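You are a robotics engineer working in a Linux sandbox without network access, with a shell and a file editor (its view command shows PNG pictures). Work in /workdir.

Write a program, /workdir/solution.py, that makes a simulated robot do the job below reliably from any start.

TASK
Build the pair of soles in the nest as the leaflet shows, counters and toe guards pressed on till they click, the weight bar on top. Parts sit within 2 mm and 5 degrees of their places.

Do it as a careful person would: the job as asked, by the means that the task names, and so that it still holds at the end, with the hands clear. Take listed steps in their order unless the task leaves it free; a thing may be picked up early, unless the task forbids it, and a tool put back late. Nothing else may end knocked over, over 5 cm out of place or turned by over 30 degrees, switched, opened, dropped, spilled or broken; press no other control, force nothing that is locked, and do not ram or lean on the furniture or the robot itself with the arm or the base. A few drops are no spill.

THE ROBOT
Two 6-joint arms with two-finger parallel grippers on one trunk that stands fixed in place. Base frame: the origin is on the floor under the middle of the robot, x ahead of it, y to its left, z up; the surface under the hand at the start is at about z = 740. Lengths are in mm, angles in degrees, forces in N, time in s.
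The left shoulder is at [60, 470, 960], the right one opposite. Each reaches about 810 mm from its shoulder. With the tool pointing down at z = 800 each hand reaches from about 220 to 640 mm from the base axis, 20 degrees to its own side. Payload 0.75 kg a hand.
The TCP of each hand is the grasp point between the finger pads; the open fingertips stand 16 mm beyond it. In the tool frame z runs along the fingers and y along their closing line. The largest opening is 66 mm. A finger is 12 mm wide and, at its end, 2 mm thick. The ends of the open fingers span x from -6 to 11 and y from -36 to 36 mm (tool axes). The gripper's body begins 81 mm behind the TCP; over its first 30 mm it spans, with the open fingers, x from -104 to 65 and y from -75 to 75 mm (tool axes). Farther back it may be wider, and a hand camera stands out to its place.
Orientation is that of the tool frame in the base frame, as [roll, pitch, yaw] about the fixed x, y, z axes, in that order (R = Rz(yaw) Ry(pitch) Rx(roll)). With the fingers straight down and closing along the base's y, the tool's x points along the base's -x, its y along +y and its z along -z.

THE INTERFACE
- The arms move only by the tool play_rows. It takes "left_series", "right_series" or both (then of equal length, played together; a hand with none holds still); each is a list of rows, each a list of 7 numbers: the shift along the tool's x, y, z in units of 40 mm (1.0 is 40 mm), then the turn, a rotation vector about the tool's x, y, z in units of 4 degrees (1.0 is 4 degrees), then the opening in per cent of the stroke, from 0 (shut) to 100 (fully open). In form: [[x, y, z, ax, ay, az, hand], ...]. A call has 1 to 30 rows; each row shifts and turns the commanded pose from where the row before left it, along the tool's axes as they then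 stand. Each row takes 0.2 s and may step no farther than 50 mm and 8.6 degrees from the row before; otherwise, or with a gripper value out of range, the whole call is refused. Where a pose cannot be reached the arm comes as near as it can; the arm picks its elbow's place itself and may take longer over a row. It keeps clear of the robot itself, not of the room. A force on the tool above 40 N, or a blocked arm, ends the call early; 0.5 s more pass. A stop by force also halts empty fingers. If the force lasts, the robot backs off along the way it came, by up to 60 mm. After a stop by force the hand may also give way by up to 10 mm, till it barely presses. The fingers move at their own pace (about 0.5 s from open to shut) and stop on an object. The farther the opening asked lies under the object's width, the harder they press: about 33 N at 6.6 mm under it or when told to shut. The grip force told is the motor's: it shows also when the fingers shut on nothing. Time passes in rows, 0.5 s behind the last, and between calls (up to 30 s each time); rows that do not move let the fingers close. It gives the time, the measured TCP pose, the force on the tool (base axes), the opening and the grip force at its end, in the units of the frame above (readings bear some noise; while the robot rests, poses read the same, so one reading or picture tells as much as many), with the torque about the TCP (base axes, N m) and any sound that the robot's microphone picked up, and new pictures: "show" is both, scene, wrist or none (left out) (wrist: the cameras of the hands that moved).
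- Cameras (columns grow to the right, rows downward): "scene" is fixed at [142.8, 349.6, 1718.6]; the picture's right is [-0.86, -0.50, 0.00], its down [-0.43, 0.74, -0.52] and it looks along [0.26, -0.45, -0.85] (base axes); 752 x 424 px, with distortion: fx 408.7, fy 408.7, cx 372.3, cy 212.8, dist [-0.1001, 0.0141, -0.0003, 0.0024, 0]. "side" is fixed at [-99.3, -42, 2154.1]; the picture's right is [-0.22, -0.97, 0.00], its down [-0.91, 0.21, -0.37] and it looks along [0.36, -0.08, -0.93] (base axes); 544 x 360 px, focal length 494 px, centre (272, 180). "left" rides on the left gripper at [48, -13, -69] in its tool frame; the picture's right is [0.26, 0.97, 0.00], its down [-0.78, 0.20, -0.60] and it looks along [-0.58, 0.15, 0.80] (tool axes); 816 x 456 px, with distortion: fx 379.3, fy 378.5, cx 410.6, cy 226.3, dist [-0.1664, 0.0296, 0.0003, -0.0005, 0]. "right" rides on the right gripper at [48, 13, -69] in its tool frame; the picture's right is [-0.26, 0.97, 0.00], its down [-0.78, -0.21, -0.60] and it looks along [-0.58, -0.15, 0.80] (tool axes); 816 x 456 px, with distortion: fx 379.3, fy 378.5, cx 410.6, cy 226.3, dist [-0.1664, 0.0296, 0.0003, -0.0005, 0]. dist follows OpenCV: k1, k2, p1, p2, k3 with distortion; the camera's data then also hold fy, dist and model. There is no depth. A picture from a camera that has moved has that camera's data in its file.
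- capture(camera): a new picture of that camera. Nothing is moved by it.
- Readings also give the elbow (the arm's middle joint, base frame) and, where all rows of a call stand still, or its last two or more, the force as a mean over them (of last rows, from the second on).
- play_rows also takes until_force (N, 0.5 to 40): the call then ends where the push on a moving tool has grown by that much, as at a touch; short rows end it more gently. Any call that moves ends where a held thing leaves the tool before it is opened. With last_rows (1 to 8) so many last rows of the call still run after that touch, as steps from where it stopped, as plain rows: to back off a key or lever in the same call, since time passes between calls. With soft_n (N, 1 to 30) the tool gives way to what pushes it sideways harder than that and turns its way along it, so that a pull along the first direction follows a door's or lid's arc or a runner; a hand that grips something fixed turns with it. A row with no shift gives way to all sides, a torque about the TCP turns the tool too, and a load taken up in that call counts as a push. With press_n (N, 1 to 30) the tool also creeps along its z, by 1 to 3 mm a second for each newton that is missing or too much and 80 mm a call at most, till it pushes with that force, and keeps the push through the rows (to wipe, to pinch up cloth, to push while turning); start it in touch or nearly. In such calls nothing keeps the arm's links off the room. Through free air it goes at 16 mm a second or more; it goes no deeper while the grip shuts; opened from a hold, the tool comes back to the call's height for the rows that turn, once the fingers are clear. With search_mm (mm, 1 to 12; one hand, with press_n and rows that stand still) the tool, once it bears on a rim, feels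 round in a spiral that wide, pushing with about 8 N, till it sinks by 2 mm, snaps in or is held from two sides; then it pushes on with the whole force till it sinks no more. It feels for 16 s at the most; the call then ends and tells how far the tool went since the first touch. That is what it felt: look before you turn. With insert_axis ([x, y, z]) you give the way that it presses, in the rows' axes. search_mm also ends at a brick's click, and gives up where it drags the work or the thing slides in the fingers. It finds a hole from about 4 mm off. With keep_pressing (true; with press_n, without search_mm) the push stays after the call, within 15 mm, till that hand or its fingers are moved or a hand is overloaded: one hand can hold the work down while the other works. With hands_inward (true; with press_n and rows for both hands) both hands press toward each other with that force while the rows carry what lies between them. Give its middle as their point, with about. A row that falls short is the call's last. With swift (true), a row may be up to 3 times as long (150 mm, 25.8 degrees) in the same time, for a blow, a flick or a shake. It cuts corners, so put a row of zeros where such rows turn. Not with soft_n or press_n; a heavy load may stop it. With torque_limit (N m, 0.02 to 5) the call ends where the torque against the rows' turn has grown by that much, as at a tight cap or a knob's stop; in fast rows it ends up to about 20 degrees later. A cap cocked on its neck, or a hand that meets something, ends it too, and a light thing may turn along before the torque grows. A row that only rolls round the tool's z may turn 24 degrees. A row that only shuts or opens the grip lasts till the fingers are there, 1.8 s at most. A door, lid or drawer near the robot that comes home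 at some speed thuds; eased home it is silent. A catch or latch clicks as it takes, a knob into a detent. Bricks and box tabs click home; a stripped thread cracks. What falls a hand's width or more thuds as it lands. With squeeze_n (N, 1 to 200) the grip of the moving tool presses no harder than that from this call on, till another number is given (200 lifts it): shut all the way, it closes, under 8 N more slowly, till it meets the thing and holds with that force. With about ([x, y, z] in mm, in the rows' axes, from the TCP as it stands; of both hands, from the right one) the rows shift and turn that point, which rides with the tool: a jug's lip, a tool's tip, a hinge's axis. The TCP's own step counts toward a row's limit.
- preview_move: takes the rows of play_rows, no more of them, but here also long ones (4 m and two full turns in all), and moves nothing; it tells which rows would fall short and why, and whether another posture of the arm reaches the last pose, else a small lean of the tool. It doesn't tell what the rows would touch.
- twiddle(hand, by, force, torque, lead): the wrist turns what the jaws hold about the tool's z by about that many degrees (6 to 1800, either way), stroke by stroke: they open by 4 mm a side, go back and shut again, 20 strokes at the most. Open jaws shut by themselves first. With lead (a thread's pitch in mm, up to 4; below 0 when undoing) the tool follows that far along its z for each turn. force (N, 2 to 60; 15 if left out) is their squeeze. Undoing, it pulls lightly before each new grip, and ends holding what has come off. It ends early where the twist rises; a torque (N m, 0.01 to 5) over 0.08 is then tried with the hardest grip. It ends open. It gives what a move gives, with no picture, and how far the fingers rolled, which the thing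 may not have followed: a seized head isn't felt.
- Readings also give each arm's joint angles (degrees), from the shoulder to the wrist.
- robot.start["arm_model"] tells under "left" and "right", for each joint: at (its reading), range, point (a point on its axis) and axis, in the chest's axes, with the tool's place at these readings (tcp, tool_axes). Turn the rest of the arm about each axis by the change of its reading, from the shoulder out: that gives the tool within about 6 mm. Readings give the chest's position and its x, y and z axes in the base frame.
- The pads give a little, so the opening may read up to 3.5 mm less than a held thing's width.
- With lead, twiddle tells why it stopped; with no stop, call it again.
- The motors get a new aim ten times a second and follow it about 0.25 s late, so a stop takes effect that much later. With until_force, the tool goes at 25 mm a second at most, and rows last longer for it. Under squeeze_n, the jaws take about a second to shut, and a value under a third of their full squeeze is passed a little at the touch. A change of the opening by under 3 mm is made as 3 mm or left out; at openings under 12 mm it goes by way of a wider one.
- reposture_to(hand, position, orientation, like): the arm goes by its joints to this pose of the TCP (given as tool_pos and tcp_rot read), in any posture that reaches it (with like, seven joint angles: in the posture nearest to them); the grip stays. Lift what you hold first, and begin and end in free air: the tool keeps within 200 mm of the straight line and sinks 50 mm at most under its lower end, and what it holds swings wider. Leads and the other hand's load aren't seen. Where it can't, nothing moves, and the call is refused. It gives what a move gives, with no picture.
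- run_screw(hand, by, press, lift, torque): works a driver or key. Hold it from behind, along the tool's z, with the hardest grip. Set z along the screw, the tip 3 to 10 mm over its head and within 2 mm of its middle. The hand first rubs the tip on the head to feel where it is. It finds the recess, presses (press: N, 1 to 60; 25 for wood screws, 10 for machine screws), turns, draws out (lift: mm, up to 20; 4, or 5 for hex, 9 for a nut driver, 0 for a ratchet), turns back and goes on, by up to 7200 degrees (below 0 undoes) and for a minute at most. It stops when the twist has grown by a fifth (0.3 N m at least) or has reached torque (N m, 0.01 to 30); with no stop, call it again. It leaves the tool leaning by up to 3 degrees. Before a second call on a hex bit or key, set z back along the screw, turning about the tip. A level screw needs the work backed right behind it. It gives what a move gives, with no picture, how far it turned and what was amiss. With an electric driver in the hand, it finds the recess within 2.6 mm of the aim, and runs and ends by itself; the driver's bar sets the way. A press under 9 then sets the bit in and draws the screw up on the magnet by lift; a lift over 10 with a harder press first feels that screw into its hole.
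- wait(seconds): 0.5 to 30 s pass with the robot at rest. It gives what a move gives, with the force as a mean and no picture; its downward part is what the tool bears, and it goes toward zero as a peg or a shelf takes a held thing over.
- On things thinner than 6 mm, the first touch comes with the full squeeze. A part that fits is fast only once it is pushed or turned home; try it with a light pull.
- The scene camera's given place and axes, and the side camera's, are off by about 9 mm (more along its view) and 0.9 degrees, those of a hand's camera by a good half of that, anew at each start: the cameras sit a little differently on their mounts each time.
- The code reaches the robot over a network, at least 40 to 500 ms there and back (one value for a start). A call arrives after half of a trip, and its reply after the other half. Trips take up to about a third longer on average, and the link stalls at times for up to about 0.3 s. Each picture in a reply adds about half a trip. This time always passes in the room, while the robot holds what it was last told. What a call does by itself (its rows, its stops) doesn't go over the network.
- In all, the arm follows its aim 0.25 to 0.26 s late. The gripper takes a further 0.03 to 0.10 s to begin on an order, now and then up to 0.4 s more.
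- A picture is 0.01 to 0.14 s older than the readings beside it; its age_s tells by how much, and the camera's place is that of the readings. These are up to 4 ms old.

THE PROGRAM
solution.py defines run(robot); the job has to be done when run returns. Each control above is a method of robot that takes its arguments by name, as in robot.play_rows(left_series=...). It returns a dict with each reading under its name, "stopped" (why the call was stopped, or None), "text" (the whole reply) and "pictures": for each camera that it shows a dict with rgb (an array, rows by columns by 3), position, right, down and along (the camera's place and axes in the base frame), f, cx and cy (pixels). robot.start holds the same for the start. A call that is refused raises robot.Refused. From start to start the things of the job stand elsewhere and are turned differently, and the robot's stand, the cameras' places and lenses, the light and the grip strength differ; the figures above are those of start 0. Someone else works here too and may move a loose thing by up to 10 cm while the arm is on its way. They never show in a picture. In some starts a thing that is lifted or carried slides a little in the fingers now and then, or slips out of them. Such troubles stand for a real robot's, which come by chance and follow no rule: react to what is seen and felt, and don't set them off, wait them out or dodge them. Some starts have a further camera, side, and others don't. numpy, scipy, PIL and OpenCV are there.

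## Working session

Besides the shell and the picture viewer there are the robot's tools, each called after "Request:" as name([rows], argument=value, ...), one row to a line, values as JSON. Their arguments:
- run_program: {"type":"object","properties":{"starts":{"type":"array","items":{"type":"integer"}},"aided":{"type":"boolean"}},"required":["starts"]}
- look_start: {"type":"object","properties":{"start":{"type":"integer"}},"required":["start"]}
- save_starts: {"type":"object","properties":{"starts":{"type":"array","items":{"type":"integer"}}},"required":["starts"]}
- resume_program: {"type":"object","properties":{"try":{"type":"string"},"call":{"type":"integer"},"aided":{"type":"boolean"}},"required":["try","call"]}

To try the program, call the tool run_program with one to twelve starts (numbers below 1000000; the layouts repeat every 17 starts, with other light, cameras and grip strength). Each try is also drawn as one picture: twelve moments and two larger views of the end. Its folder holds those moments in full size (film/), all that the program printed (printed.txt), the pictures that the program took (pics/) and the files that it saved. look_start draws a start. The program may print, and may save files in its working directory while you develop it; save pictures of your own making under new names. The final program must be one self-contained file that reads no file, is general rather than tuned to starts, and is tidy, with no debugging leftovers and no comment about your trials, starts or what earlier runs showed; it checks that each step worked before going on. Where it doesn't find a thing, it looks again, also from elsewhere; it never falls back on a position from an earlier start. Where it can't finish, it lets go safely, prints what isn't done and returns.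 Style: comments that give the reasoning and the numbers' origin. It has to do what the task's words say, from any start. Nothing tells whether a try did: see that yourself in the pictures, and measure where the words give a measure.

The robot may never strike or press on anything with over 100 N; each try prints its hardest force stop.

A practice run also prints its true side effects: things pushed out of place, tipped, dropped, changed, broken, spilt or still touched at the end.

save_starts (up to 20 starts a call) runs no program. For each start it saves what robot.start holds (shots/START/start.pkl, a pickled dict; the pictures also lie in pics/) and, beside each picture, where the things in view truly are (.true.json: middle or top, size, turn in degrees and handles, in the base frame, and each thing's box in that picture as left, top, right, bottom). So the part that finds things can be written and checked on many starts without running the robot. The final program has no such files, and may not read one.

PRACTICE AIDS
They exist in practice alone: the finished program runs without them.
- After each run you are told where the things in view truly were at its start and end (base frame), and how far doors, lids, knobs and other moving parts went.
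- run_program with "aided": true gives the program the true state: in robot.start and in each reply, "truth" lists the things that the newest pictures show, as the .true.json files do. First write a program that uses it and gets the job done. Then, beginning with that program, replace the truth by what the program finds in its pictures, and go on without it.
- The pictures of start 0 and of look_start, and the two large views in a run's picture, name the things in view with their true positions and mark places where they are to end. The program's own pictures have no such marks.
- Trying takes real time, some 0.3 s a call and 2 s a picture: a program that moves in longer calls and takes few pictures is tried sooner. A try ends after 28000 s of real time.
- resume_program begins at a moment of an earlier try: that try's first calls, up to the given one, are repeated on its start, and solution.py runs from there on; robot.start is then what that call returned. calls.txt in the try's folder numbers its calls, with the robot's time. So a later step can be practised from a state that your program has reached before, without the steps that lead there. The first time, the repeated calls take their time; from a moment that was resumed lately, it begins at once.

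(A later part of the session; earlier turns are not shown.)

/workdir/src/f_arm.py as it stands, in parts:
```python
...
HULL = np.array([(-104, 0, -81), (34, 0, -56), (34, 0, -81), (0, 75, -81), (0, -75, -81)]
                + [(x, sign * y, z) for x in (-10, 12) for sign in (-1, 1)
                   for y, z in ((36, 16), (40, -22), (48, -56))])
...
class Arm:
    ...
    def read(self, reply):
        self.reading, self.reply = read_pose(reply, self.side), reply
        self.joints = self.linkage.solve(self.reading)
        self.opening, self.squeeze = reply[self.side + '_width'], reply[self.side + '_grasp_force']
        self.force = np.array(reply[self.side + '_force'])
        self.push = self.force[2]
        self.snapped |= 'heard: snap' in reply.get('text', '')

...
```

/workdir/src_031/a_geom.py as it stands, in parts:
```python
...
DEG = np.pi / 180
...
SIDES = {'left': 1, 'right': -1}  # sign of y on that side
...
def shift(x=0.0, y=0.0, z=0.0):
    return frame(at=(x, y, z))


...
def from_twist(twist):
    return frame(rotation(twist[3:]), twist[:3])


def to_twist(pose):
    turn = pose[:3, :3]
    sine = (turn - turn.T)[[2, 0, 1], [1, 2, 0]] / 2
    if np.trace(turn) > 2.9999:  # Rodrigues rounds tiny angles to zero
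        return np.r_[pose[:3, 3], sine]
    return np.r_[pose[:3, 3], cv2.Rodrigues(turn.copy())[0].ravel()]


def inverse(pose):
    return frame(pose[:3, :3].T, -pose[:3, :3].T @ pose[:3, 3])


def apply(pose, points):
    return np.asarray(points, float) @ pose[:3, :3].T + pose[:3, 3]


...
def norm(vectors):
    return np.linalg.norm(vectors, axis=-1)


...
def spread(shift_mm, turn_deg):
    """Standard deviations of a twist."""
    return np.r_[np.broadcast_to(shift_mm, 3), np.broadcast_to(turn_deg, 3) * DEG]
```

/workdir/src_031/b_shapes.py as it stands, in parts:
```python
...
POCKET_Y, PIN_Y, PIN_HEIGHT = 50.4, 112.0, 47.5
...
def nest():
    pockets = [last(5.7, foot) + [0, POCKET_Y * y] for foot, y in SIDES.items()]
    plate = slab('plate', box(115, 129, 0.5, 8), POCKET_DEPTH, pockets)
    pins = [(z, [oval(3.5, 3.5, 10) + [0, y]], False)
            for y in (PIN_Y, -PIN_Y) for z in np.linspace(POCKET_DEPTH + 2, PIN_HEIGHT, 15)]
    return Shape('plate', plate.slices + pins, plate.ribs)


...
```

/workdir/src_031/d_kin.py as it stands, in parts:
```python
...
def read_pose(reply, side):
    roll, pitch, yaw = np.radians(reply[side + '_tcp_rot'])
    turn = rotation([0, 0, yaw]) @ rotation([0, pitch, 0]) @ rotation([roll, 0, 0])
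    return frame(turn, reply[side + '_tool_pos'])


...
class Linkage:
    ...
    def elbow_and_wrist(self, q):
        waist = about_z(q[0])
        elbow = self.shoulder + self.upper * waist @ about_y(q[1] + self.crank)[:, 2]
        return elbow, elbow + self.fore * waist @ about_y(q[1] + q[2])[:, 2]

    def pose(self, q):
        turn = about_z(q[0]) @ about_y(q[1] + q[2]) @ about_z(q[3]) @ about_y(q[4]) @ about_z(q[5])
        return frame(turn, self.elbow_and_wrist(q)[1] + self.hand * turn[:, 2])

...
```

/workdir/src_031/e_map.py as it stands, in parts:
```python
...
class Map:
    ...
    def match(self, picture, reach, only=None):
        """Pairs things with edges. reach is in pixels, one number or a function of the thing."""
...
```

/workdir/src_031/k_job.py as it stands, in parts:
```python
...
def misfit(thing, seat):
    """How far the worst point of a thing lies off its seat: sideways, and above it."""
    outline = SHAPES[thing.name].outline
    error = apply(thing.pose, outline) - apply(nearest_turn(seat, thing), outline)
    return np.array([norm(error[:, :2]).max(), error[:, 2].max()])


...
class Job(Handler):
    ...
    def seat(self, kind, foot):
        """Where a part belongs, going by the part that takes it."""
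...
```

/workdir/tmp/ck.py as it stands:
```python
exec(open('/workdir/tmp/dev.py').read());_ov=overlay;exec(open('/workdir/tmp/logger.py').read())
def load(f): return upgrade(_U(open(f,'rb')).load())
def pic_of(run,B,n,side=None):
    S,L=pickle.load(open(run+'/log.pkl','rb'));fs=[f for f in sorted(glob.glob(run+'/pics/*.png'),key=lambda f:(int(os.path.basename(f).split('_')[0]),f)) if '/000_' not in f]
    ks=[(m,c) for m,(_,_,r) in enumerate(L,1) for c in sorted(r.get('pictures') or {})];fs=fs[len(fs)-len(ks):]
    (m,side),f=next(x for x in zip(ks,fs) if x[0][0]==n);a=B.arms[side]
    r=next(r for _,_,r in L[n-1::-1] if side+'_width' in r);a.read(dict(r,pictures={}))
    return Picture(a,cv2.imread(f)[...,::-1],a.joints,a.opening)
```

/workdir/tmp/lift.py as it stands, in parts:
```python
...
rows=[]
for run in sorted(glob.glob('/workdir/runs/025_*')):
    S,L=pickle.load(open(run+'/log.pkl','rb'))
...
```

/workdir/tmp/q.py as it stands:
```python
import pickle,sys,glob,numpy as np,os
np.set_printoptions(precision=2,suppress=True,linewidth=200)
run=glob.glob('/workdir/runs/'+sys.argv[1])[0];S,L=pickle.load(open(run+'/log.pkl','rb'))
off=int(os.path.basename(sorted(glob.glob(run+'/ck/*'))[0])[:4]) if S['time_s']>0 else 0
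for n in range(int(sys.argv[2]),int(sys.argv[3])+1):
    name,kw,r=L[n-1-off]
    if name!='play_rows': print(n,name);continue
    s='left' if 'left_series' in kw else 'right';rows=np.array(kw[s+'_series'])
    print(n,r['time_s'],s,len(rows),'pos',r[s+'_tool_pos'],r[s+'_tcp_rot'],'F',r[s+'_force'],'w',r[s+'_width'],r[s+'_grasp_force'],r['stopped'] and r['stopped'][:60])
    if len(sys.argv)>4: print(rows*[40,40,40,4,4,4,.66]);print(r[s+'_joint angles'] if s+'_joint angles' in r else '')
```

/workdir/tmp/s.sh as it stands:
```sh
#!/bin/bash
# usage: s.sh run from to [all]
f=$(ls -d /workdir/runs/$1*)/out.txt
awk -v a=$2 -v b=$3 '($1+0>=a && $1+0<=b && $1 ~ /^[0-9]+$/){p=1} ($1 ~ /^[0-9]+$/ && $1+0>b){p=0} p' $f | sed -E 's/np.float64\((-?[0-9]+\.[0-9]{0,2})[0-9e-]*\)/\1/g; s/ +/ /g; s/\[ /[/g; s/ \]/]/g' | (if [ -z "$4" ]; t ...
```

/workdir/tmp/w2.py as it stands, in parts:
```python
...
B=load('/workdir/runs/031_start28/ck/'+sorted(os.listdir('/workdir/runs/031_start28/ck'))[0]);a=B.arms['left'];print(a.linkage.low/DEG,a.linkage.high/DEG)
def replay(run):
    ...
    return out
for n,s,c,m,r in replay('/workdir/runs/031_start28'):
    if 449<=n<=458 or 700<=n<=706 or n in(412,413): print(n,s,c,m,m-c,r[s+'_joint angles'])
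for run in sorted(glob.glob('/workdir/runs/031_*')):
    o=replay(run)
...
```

```bash
cd /workdir && cat > tmp/w3.py <<'E'
import re
exec(open('/workdir/tmp/ck.py').read())
S,L=pickle.load(open('/workdir/runs/031_start28/log.pkl','rb'))
C=read_pose(L[412][2],'left');print(C[:3,3],L[412][2]['left_tcp_rot'])
for n in (414,415,416):
    for row in L[n-1][1]['left_series']:
        C=C@from_twist(np.array(row[:6])*spread(40,4))
        if n==414: print(np.array(row),C[:3,3])
    M=read_pose(L[n-1][2],'left');print(n,'cmd',C[:3,3],'meas',M[:3,3],'world rot',to_twist(M@inverse(C))[3:]/DEG,L[n-1][2]['time_s'])
    print([l for l in L[n-1][2]['text'].split('\n') if not re.match(r'(left_|right_|chest|time)',l)])
print(L[412][2]['text']);print(L[411][2]['text'])
E
python tmp/w3.py; grep -n -E "^ *41[0-6]" runs/031_start28/calls.txt | cut -c1-250
```

```text
[237.  -24.6 789.3] [-179.4, 10.5, 152.1]
[ -0.31  -0.19  -0.98   0.46  -0.35  -0.01 100.  ] [237.83 -33.36 830.34]
[ -0.09  -0.02  -0.52   0.01   0.01   0.01 100.  ] [237.35 -32.84 851.34]
[  0.05   0.36  -0.7   -0.2    1.36  -0.7  100.  ] [237.74 -15.63 877.83]
[  0.13   0.34  -0.69  -0.13   1.36  -0.66 100.  ] [236.72   1.09 904.33]
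[  0.08   0.08   0.7   -0.47   0.38  -0.03 100.  ] [234.98   4.33 876.04]
[ -0.     0.     0.17  -0.    -0.    -0.01 100.  ] [235.06   4.49 869.04]
[ -0.     0.     0.15  -0.    -0.    -0.   100.  ] [235.07   4.6  863.05]
[  0.     0.     0.07   0.    -0.     0.   100.  ] [235.04   4.65 860.05]
[ -0.  -0.   0.   0.  -0.   0. 100.] [235.04   4.65 860.05]
[ -0.03  -0.03  -0.22   0.15  -0.14   0.   100.  ] [235.64   2.94 868.66]
414 cmd [235.64   2.94 868.66] meas [232.5  15.8 845.8] world rot [ 0.02 -0.21 -0.22] 1021.0
["left joints allow a turn about the tool's z of: [220.0, -130.0]"]
415 cmd [263.82   9.91 871.09] meas [260.2  22.4 847.2] world rot [-0.34 -0.17 -0.25] 1026.0
["left joints allow a turn about the tool's z of: [110.0, -230.0]"]
416 cmd [ 331.45  517.89 1010.98] meas [327.5 527.7 980.1] world rot [-1.65  0.5  -0.13] 1031.6
["left joints allow a turn about the tool's z of: [160.0, -190.0]"]
time_s: 1018.2
left_tool_pos: [237.0, -24.6, 789.3]
left_tcp_rot: [-179.4, 10.5, 152.1]
left_force: [-1.6, 2.2, -0.5]
left_mean force: [0.26, -0.72, 0.32]
left_wrist_torque: [-0.23, -0.11, -0.05]
left_width: 19.5
left_grasp_force: 0.0
left_joint angles: [73.0, 41.6, 0.0, 80.6, -9.1, 50.4, 50.3]
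left_elbow: [131.1, 236.9, 1145.0]
left hand out of reach, approached as far as the arm can: row 1 (row 1: the arm can't take that pose from this posture; short by 0.0 mm and 3.0 degrees)
right_tool_pos: [321.8, -523.5, 999.5]
right_tcp_rot: [-179.9, -0.8, 177.2]
right_force: [-1.2, 0.0, 0.0]
right_mean force: [-0.91, 0.32, 0.15]
right_wrist_torque: [-0.02, -0.05, -0.01]
right_width: 66.0
right_grasp_force: 0.1
right_joint angles: [-11.4, -15.5, 0.0, 118.2, -0.3, 78.1, -8.6]
right_elbow: [37.9, -465.1, 1265.0]
left joints allow a turn about the tool's z of: [220.0, -120.0]
chest position: [0.1, -0.0, 960.1]
chest axes: [[1.0, 0.0, 0.0], [0.0, 1.0, 0.0], [0.0, 0.0, 1.0]]
time_s: 1016.2
left_tool_pos: [237.4, -24.1, 789.1]
left_tcp_rot: [-179.5, 10.4, 152.1]
left_force: [2.3, -7.1, 19.7]
left_wrist_torque: [0.41, 0.29, 0.05]
left_width: 3.4
left_grasp_force: 31.3
left_joint angles: [72.9, 41.6, 0.0, 80.6, -9.0, 50.5, 50.1]
left_elbow: [131.9, 237.0, 1144.9]
left hand out of reach, approached as far as the arm can: row 1 (row 1: the arm would meet the robot's body; short by 5.0 mm and 1.0 degrees)
right_tool_pos: [321.8, -523.5, 999.6]
right_tcp_rot: [-179.9, -0.8, 177.2]
right_force: [-0.6, 0.5, 0.4]
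right_wrist_torque: [0.02, -0.04, 0.02]
right_width: 66.0
right_grasp_force: 0.1
right_joint angles: [-11.4, -15.5, 0.0, 118.2, -0.3, 78.1, -8.6]
right_elbow: [37.9, -465.1, 1265.0]
left joints allow a turn about the tool's z of: [80.0, -70.0]
chest position: [-0.0, -0.0, 960.1]
chest axes: [[1.0, 0.0, 0.0001], [0.0, 1.0, 0.0], [-0.0001, 0.0, 1.0]]
heard: snap
410:410 1014.0 s play_rows
411:411 1015.2 s play_rows
412:412 1016.2 s play_rows
413:413 1018.2 s play_rows
414:414 1021.0 s play_rows
415:415 1026.0 s play_rows
416:416 1031.6 s play_rows
```

```bash
cd /workdir && cat > tmp/w4.py <<'E'
import re
exec(open('/workdir/tmp/w2.py').read().split("for n,s,c,m,r in replay")[0])
def info(s,q):
    lk=B.arms[s].linkage;q=np.array(q)*DEG;P=lk.pose(q);h=apply(P,HULL);e,w=lk.elbow_and_wrist(q)
    d=norm(h[:,:2]-lk.shoulder[:2])-np.interp(h[:,2],(850,1000),(130,75));k=d.argmin()
    db=np.maximum(h[:,0]-200,h[:,2]-832);j=db.argmin()
    return 'ped %.0f'%d[k],HULL[k],h[k],'base %.0f'%db[j],HULL[j],h[j],'wrist',w,'%.0f'%norm((w-lk.shoulder)[:2])
for run in sorted(glob.glob('/workdir/runs/031_*')+glob.glob('/workdir/runs/025_*')):
    o=replay(run)
    for n,s,c,m,r in o:
        if "robot's body" in r['text'] or (run[-2:]=='32' and 504<=n<=505): print(run[-11:],n,'cmd ',*info(s,c));print('          meas',*info(s,m),r[s+'_force'])
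E
python tmp/w4.py; ls tmp/*.py | tr '\n' ' '
```

```text
[[-175.0, 175.0], [-104.0, 70.0], [0.0, 0.0], [2.0, 178.0], [-175.0, 175.0], [-105.0, 126.0], [-175.0, 175.0]]
[-175. -104.    2. -175.    8. -175.] [175.  70. 178. 175. 126. 175.]
025_start31 565 cmd  ped 80 [  0 -75 -81] [ 235.19 -362.49  861.41] base 12 [ 34   0 -81] [ 205.39 -287.79  843.71] wrist [ 168.65 -289.97  961.68] 210
          meas ped 83 [  0 -75 -81] [ 232.63 -358.56  870.24] base 17 [ 34   0 -56] [ 217.41 -283.08  831.8 ] wrist [ 165.2  -286.18  970.02] 212 [1.2, 3.0, 3.7]
031_start18 522 cmd  ped 82 [  0  75 -81] [247.94 372.35 851.04] base 6 [ 34   0 -81] [205.96 303.6  833.93] wrist [182.81 304.35 955.22] 206
          meas ped 89 [  0  75 -81] [248.7  369.14 865.13] base 17 [ 34   0 -81] [207.15 299.9  849.03] wrist [182.5  303.26 969.99] 207 [-0.4, -2.2, 2.7]
031_start28 412 cmd  ped 328 [  0  75 -81] [257.76  56.89 846.06] base -7 [ 12 -48 -56] [193.18 -47.36 816.76] wrist [207.64  -4.63 961.91] 497
          meas ped 342 [  0  75 -81] [260.01  49.59 868.12] base 5 [ 12 -40 -22] [204.78 -51.87 808.91] wrist [206.35  -5.69 985.53] 498 [2.3, -7.1, 19.7]
031_start32 504 cmd  ped 35 [  0  75 -81] [214.13 411.92 852.19] base 3 [ 34   0 -81] [202.15 332.33 834.8 ] wrist [178.09 324.06 955.64] 188
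          meas ped 40 [  0  75 -81] [217.76 408.96 853.92] base 7 [ 34   0 -81] [207.1  328.84 838.14] wrist [181.87 322.84 958.87] 191 [4.4, -3.5, -2.1]
031_start32 505 cmd  ped 35 [  0  75 -81] [213.64 412.43 851.55] base 1 [ 34   0 -81] [201.19 333.05 833.49] wrist [177.18 323.91 954.28] 187
          meas ped 41 [  0  75 -81] [217.89 408.94 854.83] base 7 [ 34   0 -81] [206.65 329.06 838.28] wrist [179.87 322.37 958.64] 190 [8.6, 3.7, 7.3]
031_start32 506 cmd  ped 33 [  0  75 -81] [212.76 413.05 850.64] base 0 [ 34   0 -81] [200.   333.82 832.2 ] wrist [176.75 324.01 953.08] 187
          meas ped 40 [  0  75 -81] [214.63 410.79 862.03] base 13 [ 34   0 -81] [204.99 330.85 844.81] wrist [180.22 322.3  965.48] 190 [17.8, -4.4, -14.2]
031_start32 508 cmd  ped 34 [  0  75 -81] [214.07 412.6  850.11] base 3 [ 34   0 -81] [202.91 333.01 832.18] wrist [178.75 323.71 952.92] 188
          meas ped 41 [  0  75 -81] [212.2  409.42 870.13] base 9 [ 34   0 -56] [208.86 333.02 830.65] wrist [175.06 322.56 974.03] 187 [1.2, -2.4, 4.1]
tmp/arm1.py tmp/b1.py tmp/b2.py tmp/cal.py tmp/cal2.py tmp/ck.py tmp/cmd.py tmp/col.py tmp/cov.py tmp/db.py tmp/db2.py tmp/dev.py tmp/dry.py tmp/dyn.py tmp/e1.py tmp/e2.py tmp/e3.py tmp/ed.py tmp/eng.py tmp/err.py tmp/f_arm_v2.py tmp/find1.py tmp/find2.py tmp/find3.py tmp/fing.py tmp/fing2.py tmp/h31.py tmp/jl.py tmp/kfit.py tmp/kfit2.py tmp/kfit3.py tmp/l5.py tmp/lag.py tmp/leaf.py tmp/lift.py tmp/load.py tmp/logger.py tmp/m.py tmp/o.py tmp/p7.py tmp/p8.py tmp/pin.py tmp/plan1.py tmp/q.py tmp/reg.py tmp/rp.py tmp/sol_sv.py tmp/sole.py tmp/stiff.py tmp/stiff2.py tmp/sv.py tmp/t.py tmp/tr.py tmp/tx.py tmp/v.py tmp/v1.py tmp/v2.py tmp/w1.py tmp/w10.py tmp/w11.py tmp/w12.py tmp/w13.py tmp/w14.py tmp/w15.py tmp/w16.py tmp/w17.py tmp/w18.py tmp/w19.py tmp/w2.py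 tmp/w3.py tmp/w4.py tmp/w5.py tmp/w6.py tmp/w7.py tmp/w8.py tmp/w9.py tmp/wall.py tmp/wall2.py tmp/wall3.py tmp/x1.py tmp/x10.py tmp/x11.py tmp/x12.py tmp/x2.py tmp/x3.py tmp/x4.py tmp/x5.py tmp/x6.py tmp/x7.py tmp/x8.py tmp/x9.py 
```

```bash
cd /workdir && cat > tmp/w5.py <<'E'
exec(open('/workdir/tmp/ck.py').read())
for st in (28,30,34,22):
    run='/workdir/runs/031_start%d'%st
    for f in sorted(glob.glob(run+'/ck/*'))[-5:]:
        B=load(f)
        for k in (('insole','left'),('insole','right')):
            if k in B.built:
                t=B.built[k];print(st,f[-15:],k[1],misfit(t,B.seat(*k)),to_twist(inverse(B.seat(*k))@t.pose)/spread(1,1), 'mid vs nest',to_twist(inverse(B.nest.pose@shift(y=POCKET_Y*SIDES[k[1]],z=4))@B.built['midsole',k[1]].pose)/spread(1,1))
E
python tmp/w5.py; tail -8 runs/031_start30/out.txt | cut -c1-200
```

```text
28 0733_1763.9.pkl left [ 0.71 -0.17] [ 0.01 -0.38 -0.23 -0.01  0.03  0.2 ] mid vs nest [ 0.59 -0.91 -0.05  0.02 -0.04 -0.12]
28 0756_1809.3.pkl left [ 4.7  -0.11] [ 1.23  4.07 -0.17 -0.02  0.03  0.28] mid vs nest [-0.68 -5.22  0.    0.02 -0.04 -0.29]
28 0758_1817.5.pkl left [ 4.31 -0.25] [ 1.3   3.52 -0.29 -0.02  0.02  0.34] mid vs nest [-0.68 -5.29  0.03  0.02 -0.04 -0.28]
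28 0758_1817.5.pkl right [ 0.7  -0.01] [-0.32 -0.51 -0.05 -0.   -0.02 -0.06] mid vs nest [-0.72 -0.17  0.07  0.   -0.02  0.85]
28 0777_1859.4.pkl left [10.26 -0.11] [-2.96  3.89 -0.15 -0.03 -0.02 -3.51] mid vs nest [ 3.75 -5.28 -0.01  0.02 -0.04  3.58]
28 0777_1859.4.pkl right [ 0.66 -0.09] [-0.33 -0.37 -0.1   0.01 -0.01 -0.12] mid vs nest [-0.71 -0.14  0.05  0.   -0.02  0.87]
30 0458_1017.3.pkl left [ 1.08 -0.14] [-0.55 -0.89 -0.23  0.02  0.05  0.02] mid vs nest [ 0.25  0.04 -0.09 -0.03 -0.05 -0.07]
30 0484_1062.2.pkl left [ 1.22 -0.15] [-0.46 -1.08 -0.24  0.02  0.05  0.03] mid vs nest [ 0.23  0.05 -0.06 -0.03 -0.05 -0.13]
30 0486_1070.1.pkl left [ 1.73 -0.3 ] [-0.51 -1.43 -0.36  0.02  0.03  0.13] mid vs nest [ 0.29  0.01 -0.05 -0.03 -0.05 -0.14]
30 0486_1070.1.pkl right [ 0.83 -0.14] [ 0.06 -0.77 -0.18 -0.04  0.02  0.04] mid vs nest [ 1.48  0.46 -0.03  0.04 -0.04  0.79]
30 0507_1109.6.pkl left [ 1.49 -0.23] [-0.44 -1.26 -0.26  0.01  0.02  0.1 ] mid vs nest [ 0.27  0.03 -0.04 -0.03 -0.05 -0.12]
30 0507_1109.6.pkl right [ 0.84 -0.11] [-0.03 -0.6  -0.14 -0.04  0.01 -0.15] mid vs nest [ 1.46  0.46 -0.02  0.04 -0.04  0.8 ]
34 0560_1387.8.pkl left [ 1.53 -0.02] [-0.81 -0.88 -0.06  0.01  0.02 -0.24] mid vs nest [ 0.93  0.56 -0.02 -0.03 -0.06 -0.21]
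34 0588_1440.9.pkl left [ 1.62 -0.04] [-1.   -0.69 -0.07  0.    0.02 -0.31] mid vs nest [ 0.8   0.61 -0.01 -0.03 -0.06 -0.21]
34 0590_1449.3.pkl left [1.79 0.01] [-1.02 -0.99 -0.03  0.    0.02 -0.26] mid vs nest [ 0.93  0.51 -0.01 -0.03 -0.06 -0.22]
34 0590_1449.3.pkl right [ 1.12 -0.08] [-0.68  0.13 -0.14 -0.02  0.03  0.41] mid vs nest [ 0.14 -0.63  0.13  0.01 -0.05  0.34]
34 0610_1495.0.pkl left [1.72 0.04] [-1.1  -0.95  0.02 -0.01  0.01 -0.2 ] mid vs nest [ 0.92  0.45 -0.02 -0.03 -0.06 -0.19]
34 0610_1495.0.pkl right [ 1.09 -0.14] [-0.83  0.01 -0.19 -0.02  0.03  0.33] mid vs nest [ 0.19 -0.68  0.12  0.01 -0.05  0.37]
22 0469_1037.6.pkl left [ 1.28 -0.23] [-0.24 -0.49 -0.26  0.01  0.02 -0.45] mid vs nest [-0.44  0.43 -0.15 -0.02 -0.02 -0.65]
22 0497_1083.3.pkl left [ 1.38 -0.25] [-0.08 -0.65 -0.29 -0.    0.02 -0.44] mid vs nest [-0.13  0.25 -0.23 -0.02 -0.02 -0.57]
22 0499_1090.8.pkl left [ 1.59 -0.31] [-0.29 -0.71 -0.33 -0.    0.01 -0.5 ] mid vs nest [-0.12  0.27 -0.21 -0.02 -0.02 -0.6 ]
22 0499_1090.8.pkl right [ 0.85 -0.14] [-0.77  0.01 -0.2  -0.01  0.04 -0.12] mid vs nest [ 0.1  -0.44 -0.14 -0.   -0.05  1.07]
22 0521_1128.5.pkl left [ 1.54 -0.25] [-0.22 -0.62 -0.29 -0.02 -0.02 -0.54] mid vs nest [-0.42  0.01 -0.21 -0.02 -0.03 -0.38]
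22 0521_1128.5.pkl right [ 0.94 -0.16] [-0.78 -0.05 -0.21  0.    0.03 -0.21] mid vs nest [ 0.19 -0.68 -0.14 -0.   -0.06  1.28]
 504  1105   down [0.89 1.12] -3.9 [-0.11  0.41  0.68 -0.19  0.13 -0.3 ]
 505  1107    dip 0.14 -3.0
 505  1107   let go [1.28 0.33] [-0.42  0.77  0.11 -0.08  0.22 -0.26]
 506  1108   opened [ 0.94 -0.61  0.5 ]
 509  1118   after (235, 243) [0.34 0.12] [-0.27 -0.14 -0.28 -0.15 -0.38 -0.02] [319.21  -3.88 769.61]
 509  1118 RESULT weight bar None True
 510  1122 END None ['left insole']
cpu 183.69610911 sim 1122.1
```

```bash
cd /workdir && for s in 18 22 23 25 28 30 32 33 34; do echo "== $s"; awk '/ insole left \[/{p=1} /weight bar None \[/{p=0} p' runs/031_start$s/out.txt | grep -E "insole (left|right) \[| let go | opened | after | grip " | sed -E 's/ +/ /g; s/\[ /[/g; s/ \]/]/g' | awk '{if($3=="insole"){h=$0}else{if(h)print h;h="";print}}' | cut -c1-130; done; bash tmp/s.sh 031_start30 440 458 all;  python tmp/q.py 031_start30 448 457
```

```text
== 18
 522 1134 insole left [307.76 301.54 749.63] cost 6.76 left 0.0
 529 1151 grip 41.0 40.3 15.0 [0.31 0.58 0.55] 1.2
 567 1206 let go [1.54 -0.19] [-0.19 1.22 -0.48 0.05 0.17 -0.19]
 568 1207 opened [-1.3 1.84 -2.41]
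 572 1224 after (213, 232) [3. -0.01] [-0.85 1.67 -0.57 0.28 -0.31 0.73] [322.26 -51.04 765.29]
 572 1224 insole left [322.26 -51.04 765.29] cost 0.0 right 0.0
 577 1234 grip 41.4 40.3 13.3 [0.36 -1.23 -1.77] -0.1
 617 1286 opened [0.17 0.61 -3.19]
 620 1295 after (198, 218) [1.36 4.14] [0.48 -0.67 1.87 2.56 -0.78 0.37] [323.95 -52.93 767.73]
 620 1295 insole left [323.95 -52.93 767.73] cost 0.0 right 0.0
 624 1305 grip 41.0 40.3 14.9 [0.3 0.73 0.76] 0.8
 640 1326 opened [-0.52 0.67 -0.4]
 643 1336 after (192, 220) [0.61 1.42] [-0.1 0.06 -0.1 -0.02 -0.91 -0.33] [323.43 -52.15 765.76]
 643 1336 insole right [286.27 -524.96 749.05] cost 1.15 right 10.0
 652 1352 grip 41.0 40.3 12.8 [-0.86 0.79 -0.51] 0.0
 668 1378 let go [1.55 3.19] [0.86 1.08 1.29 -0.02 -1.14 0.13]
 669 1380 opened [0.25 -0.09 -0.53]
 672 1389 after (204, 223) [1.04 0.18] [0.33 0.67 -0.04 0.07 0.13 -0.19] [325.44 -154.12 765.84]
== 22
 439 978 insole left [372.1 342.28 749.04] cost 4.92 left -35.0
 446 994 grip 40.7 40.3 13.0 [-0.85 0.15 0.66] 3.4
 464 1021 let go [0.95 0.82] [0.47 -0.38 0.36 0.44 0.21 -0.27]
 465 1023 opened [-0.66 0.45 1.16]
 469 1038 after (212, 232) [1.22 -0.08] [-0.09 -0.51 -0.52 -0.63 0.13 -0.43] [322.9 -56.13 765.33]
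 469 1038 insole right [295.22 -524.78 748.58] cost 1.39 right 10.0
 476 1052 grip 41.1 40.3 16.1 [-2. 0.57 -1.05] 1.2
 495 1081 let go [0.49 0.97] [-0.42 0.03 -0.3 -0.05 0.76 -0.1]
 496 1082 opened [-1.82 -0.27 -1.87]
 499 1091 after (200, 212) [0.75 -0.16] [-0.69 0.05 -0.65 -0.79 -0.03 -0.1] [322.06 -157.1 765.27]
== 23
 424 993 insole left [312.5 442.84 748.48] cost 0.79 left 10.0
 432 1010 grip 41.2 40.3 12.8 [0.11 -0.32 0.34] 0.7
 444 1031 let go [0.79 0.58] [-0.76 -0.05 0.07 0.26 0.28 -0.05]
 445 1032 opened [0.88 0. -0.34]
 448 1042 after (193, 213) [0.76 -0.4] [-0.53 0.2 -0.58 -0.24 0.06 -0.19] [327.54 46.63 765.31]
 448 1042 insole right [338.77 -416.27 748.31] cost 0.02 right 0.0
 454 1056 grip 41.0 40.3 12.8 [-0.21 -0.62 1.02] 0.7
 481 1098 let go [0.5 0.04] [-0.13 0.42 -0.38 0.11 -0.24 0.04]
 482 1099 opened [0.85 -0.68 0.28]
 485 1108 after (201, 219) [1.08 -0.73] [0.32 -0.42 -1.16 -0.8 0.08 0.36] [329.31 -55.36 764.81]
== 25
 477 1076 insole left [291.47 359.64 749.68] cost 1.29 left 0.0
 486 1098 grip 41.0 40.3 15.8 [-0.2 -0.98 0.89] 2.3
 491 1110 insole left [288.41 359.44 750.01] cost 1.38 left 0.0
 496 1122 grip 41.0 40.3 13.1 [0.56 0.1 0.54] 2.7
 514 1152 let go [0.37 0.97] [0.32 -0.09 0.51 -0.02 0.28 0.04]
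 515 1153 opened [-1.5 0.32 0.94]
 518 1162 after (194, 215) [0.46 -0.66] [-0.29 -0.11 -0.77 -0.17 -0.01 -0.14] [315.95 -6.25 765.08]
 518 1162 insole right [287.38 -474.35 748.32] cost 1.8 right 10.0
 526 1180 grip 41.0 40.3 16.2 [-0.82 1.51 0.42] 2.1
 547 1212 let go [2.22 0.86] [1.15 1.6 0.39 0.32 -0.23 0.17]
 548 1213 opened [-0.88 0.14 -0.13]
 551 1222 after (206, 224) [1.09 -0.04] [0.7 0.68 -0.26 -0.01 0.13 0.09] [316.89 -105.99 765.66]
== 28
 701 1699 insole left [290.81 365.39 749.39] cost 9.37 left 0.0
 710 1719 grip 41.2 40.3 13.4 [0.97 -0.07 0.62] 2.8
 729 1753 let go [0.93 0.67] [0.1 -0.6 0.09 -1.03 0.03 0.19]
 730 1754 opened [1.83 0.05 0.38]
 733 1764 after (200, 221) [0.71 0.08] [0.25 -0.41 -0.49 -0.11 0.33 0.15] [325.7 -5.51 765.46]
 733 1764 insole right [317.65 -469.85 748.23] cost 0.75 right 10.0
 739 1779 grip 40.9 40.3 12.4 [-0.41 -0.48 -0.68] -1.1
 754 1806 let go [0.38 0.89] [0.04 -0.06 0.62 0.04 0.16 -0.19]
 755 1808 opened [0.22 -0.13 -1.43]
 758 1818 after (204, 216) [0.71 -0.01] [-0.32 -0.5 -0.19 -0.01 -0.11 -0.08] [324.4 -105.51 765.78]
== 30
 420 950 insole left [259.13 440.59 748.71] cost 0.76 left 10.0
 427 965 grip 41.1 40.3 14.4 [0.99 -0.7 0.53] 1.3
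 454 1007 let go [1.56 0.72] [0.34 -1.08 -0.03 -1.22 0.18 0.27]
 455 1008 opened [-1.69 0.09 -7.54]
 458 1017 after (200, 219) [1.05 0.52] [-0.12 -0.98 -0.64 -1.08 0.52 -0.03] [319.41 45.61 765.18]
 458 1017 insole right [288.51 -412.82 748.46] cost 1.55 right 10.0
 465 1033 grip 41.1 40.3 14.0 [-0.78 0.13 -1.18] -0.1
 482 1060 let go [1.02 1.25] [0.49 -0.58 0.38 -0.15 -0.52 0.18]
 483 1061 opened [-0.8 0.19 -2.25]
 486 1070 after (200, 215) [0.88 -0.17] [0.19 -0.73 -0.52 -0.47 0.12 0.08] [321.33 -54.49 765.34]
== 32
 508 1152 insole left [285.99 331.53 749.42] cost 6.3 left -10.0
 515 1166 grip 40.9 40.3 12.9 [0.28 -0.12 0.16] 3.2
 547 1218 let go [1.42 1.11] [0.07 -1.15 0.17 -0.63 0.48 -0.16]
 548 1219 opened [-1.59 0.29 0.65]
 552 1234 after (212, 232) [1.29 -0.2] [-0.08 -1.18 -0.87 -1.06 -0.05 -0.06] [321.04 -52.7 764.95]
 552 1234 insole right [276.79 -514.02 748.54] cost 1.47 right 10.0
 558 1248 grip 41.3 40.3 12.7 [-0.23 -0.64 0.64] 1.9
 574 1274 let go [0.57 0.77] [-0.07 -0.55 0.38 -0.07 0.23 0.01]
 575 1275 opened [-1.13 -0.45 -0.39]
 578 1284 after (204, 218) [0.66 -0.66] [-0.3 -0.32 -1.38 -0.77 -0.27 -0.16] [319.68 -151.87 764.51]
== 33
 453 945 insole left [388.7 448.15 749.38] cost 0.01 left 0.0
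 459 959 grip 41.4 40.3 13.3 [-3.37 -2.45 0.21] 0.4
 489 1002 let go [0.69 0.81] [0.28 0.31 0.02 -0.03 -0.47 0.18]
 490 1002 opened [-4.33 -0.14 -0.46]
 493 1011 after (197, 219) [0.35 0.04] [-0.33 -0.02 -0.67 -0.99 -0.13 0.03] [366.24 96.62 765.09]
 493 1011 insole right [322.63 -373.98 748.38] cost 2.36 right 0.0
 500 1026 grip 40.9 40.3 13.5 [-0.17 -0.05 0.75] 2.5
 521 1058 let go [0.33 -0.02] [0.2 0.04 -0.36 0.09 -0.19 0.12]
 522 1059 opened [0.18 -0.21 0.25]
 525 1068 after (207, 216) [0.59 -0.12] [-0.45 0.19 -0.55 -0.59 0.15 0.1] [366.75 -3.43 765.24]
== 34
 521 1295 insole left [345.42 214.9 749.59] cost inf None None
 528 1315 grip 41.1 40.3 13.6 [0.18 -0.07 0.21] 2.5
 533 1326 opened [-0.13 -0.34 0.51]
 534 1327 insole left [319.27 0.42 740.] cost 0.14 right 0.0
 541 1350 grip 41.2 40.3 13.4 [-0.76 -2.35 -0.69] -0.2
 556 1376 let go [1.24 1.7] [-0.61 -0.82 0.02 0.47 0.98 -0.14]
 557 1378 opened [-1.72 0.37 -0.92]
 560 1388 after (205, 217) [1.55 -0.01] [-0.87 -0.84 -0.26 -0.31 -0.06 -0.24] [372.38 -153.36 765.63]
 560 1388 insole right [346.94 -622.9 748.15] cost 1.5 right 0.0
 566 1402 grip 40.9 40.3 14.7 [-0.13 -0.44 -0.36] 0.7
 586 1438 let go [0.41 1.09] [0.02 0.18 0.57 -0.41 -0.25 0.14]
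 587 1439 opened [-0.05 -0.22 -0.86]
 590 1449 after (197, 222) [0.92 0.05] [-0.52 0.09 -0.43 0.43 0.21 0.36] [372.12 -254.37 765.58]
 440 988 held (40, 40) [0.19 0.07 -0.04 -0.37 0.06 0.06] 40.8 [-0.01 0.06 -0.14 -0.03 0.08 -0.02]
 440 988 servo [-0.39 0.14] 0.47 -1.76 3.4
 441 990 dip 1.69 0.2
 442 991 dip -0.4 -0.2
 443 993 held (38, 40) [0.02 -0.02 0.05 -0.23 -0.09 0.01] 40.8 [0.14 -0.05 0.14 -0.02 0.01 -0.03]
 443 993 down [1.4 1.12] -1.6 [0.47 0.7 0.99 0.05 -0.07 0.36]
 443 993 held (38, 40) [0.04 0.01 0. -0.06 -0.02 -0.] 40.8 [0.11 -0.06 0.08 -0.04 0.02 -0.03]
 443 993 servo [-0.14 -0.92] 1.52 -1.64 0.26
 444 995 servo [0.01 -0.77] 0.81 -1.62 0.37
 445 997 servo [0.91 -0.71] 1.24 -1.02 0.97
 446 998 servo [-0.42 1.37] 1.85 -1.88 1.1
 447 1000 servo [0.04 -0.32] 0.53 -1.41 0.46
 448 1000 held (39, 40) [0. -0.04 0.14 -0.22 -0.06 -0.] 40.8 [0.49 0.89 -0.85 0.11 0. 0.1]
 448 1000 servo [0.11 -1.46] 1.73 -0.46 1.03
 449 1002 servo [-0.02 0.14] 0.43 -0.55 1.51
 450 1002 held (39, 39) [0.32 0.09 -0.01 -0.22 0.12 0.03] 40.8 [0.18 0.88 -0.61 0.1 0.03 0.07]
 450 1002 servo [-0.61 0.16] 0.84 -1.12 1.68
 451 1003 dip 1.99 -0.5
 452 1005 dip 1.68 2.1
 453 1006 dip 0.69 0.8
 454 1007 dip 0.59 3.4
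 454 1007 let go [1.56 0.72] [0.34 -1.08 -0.03 -1.22 0.18 0.27]
 455 1008 opened [-1.69 0.09 -7.54]
 458 1017 after (200, 219) [1.05 0.52] [-0.12 -0.98 -0.64 -1.08 0.52 -0.03] [319.41 45.61 765.18]
 458 1017 RESULT insole left True
 458 1017 insole right [288.51 -412.82 748.46] cost 1.55 right 10.0
448 capture
449 1001.6 left 4 pos [310.7, 45.4, 783.3] [179.9, -33.1, 179.1] F [8.0, -7.9, 0.2] w 40.8 13.7 None
450 capture
451 1003.3 left 3 pos [310.4, 45.5, 783.1] [179.9, -33.2, 179.1] F [3.9, -4.4, -0.5] w 40.8 13.9 None
452 1004.6 left 3 pos [310.6, 45.6, 782.8] [179.8, -33.1, 179.1] F [-0.7, 0.2, 2.1] w 40.8 13.3 None
453 1005.8 left 3 pos [310.3, 45.8, 781.8] [179.6, -33.3, 179.3] F [4.7, -6.0, 0.8] w 40.8 13.7 None
454 1007.1 left 3 pos [310.3, 45.7, 781.7] [179.8, -33.3, 179.2] F [5.1, -2.8, 3.4] w 40.8 13.8 None
455 1008.1 left 1 pos [310.2, 45.4, 781.3] [179.8, -33.2, 179.2] F [3.8, -3.2, 1.4] w 47.7 0.1 None
456 1009.4 left 3 pos [310.0, 44.6, 806.9] [179.9, -33.0, 179.2] F [1.6, -2.3, 0.4] w 47.7 0.0 None
457 1012.5 left 12 pos [284.9, 53.1, 929.9] [-179.5, 0.3, 164.1] F [1.4, -3.3, 0.6] w 65.7 0.1 None
```

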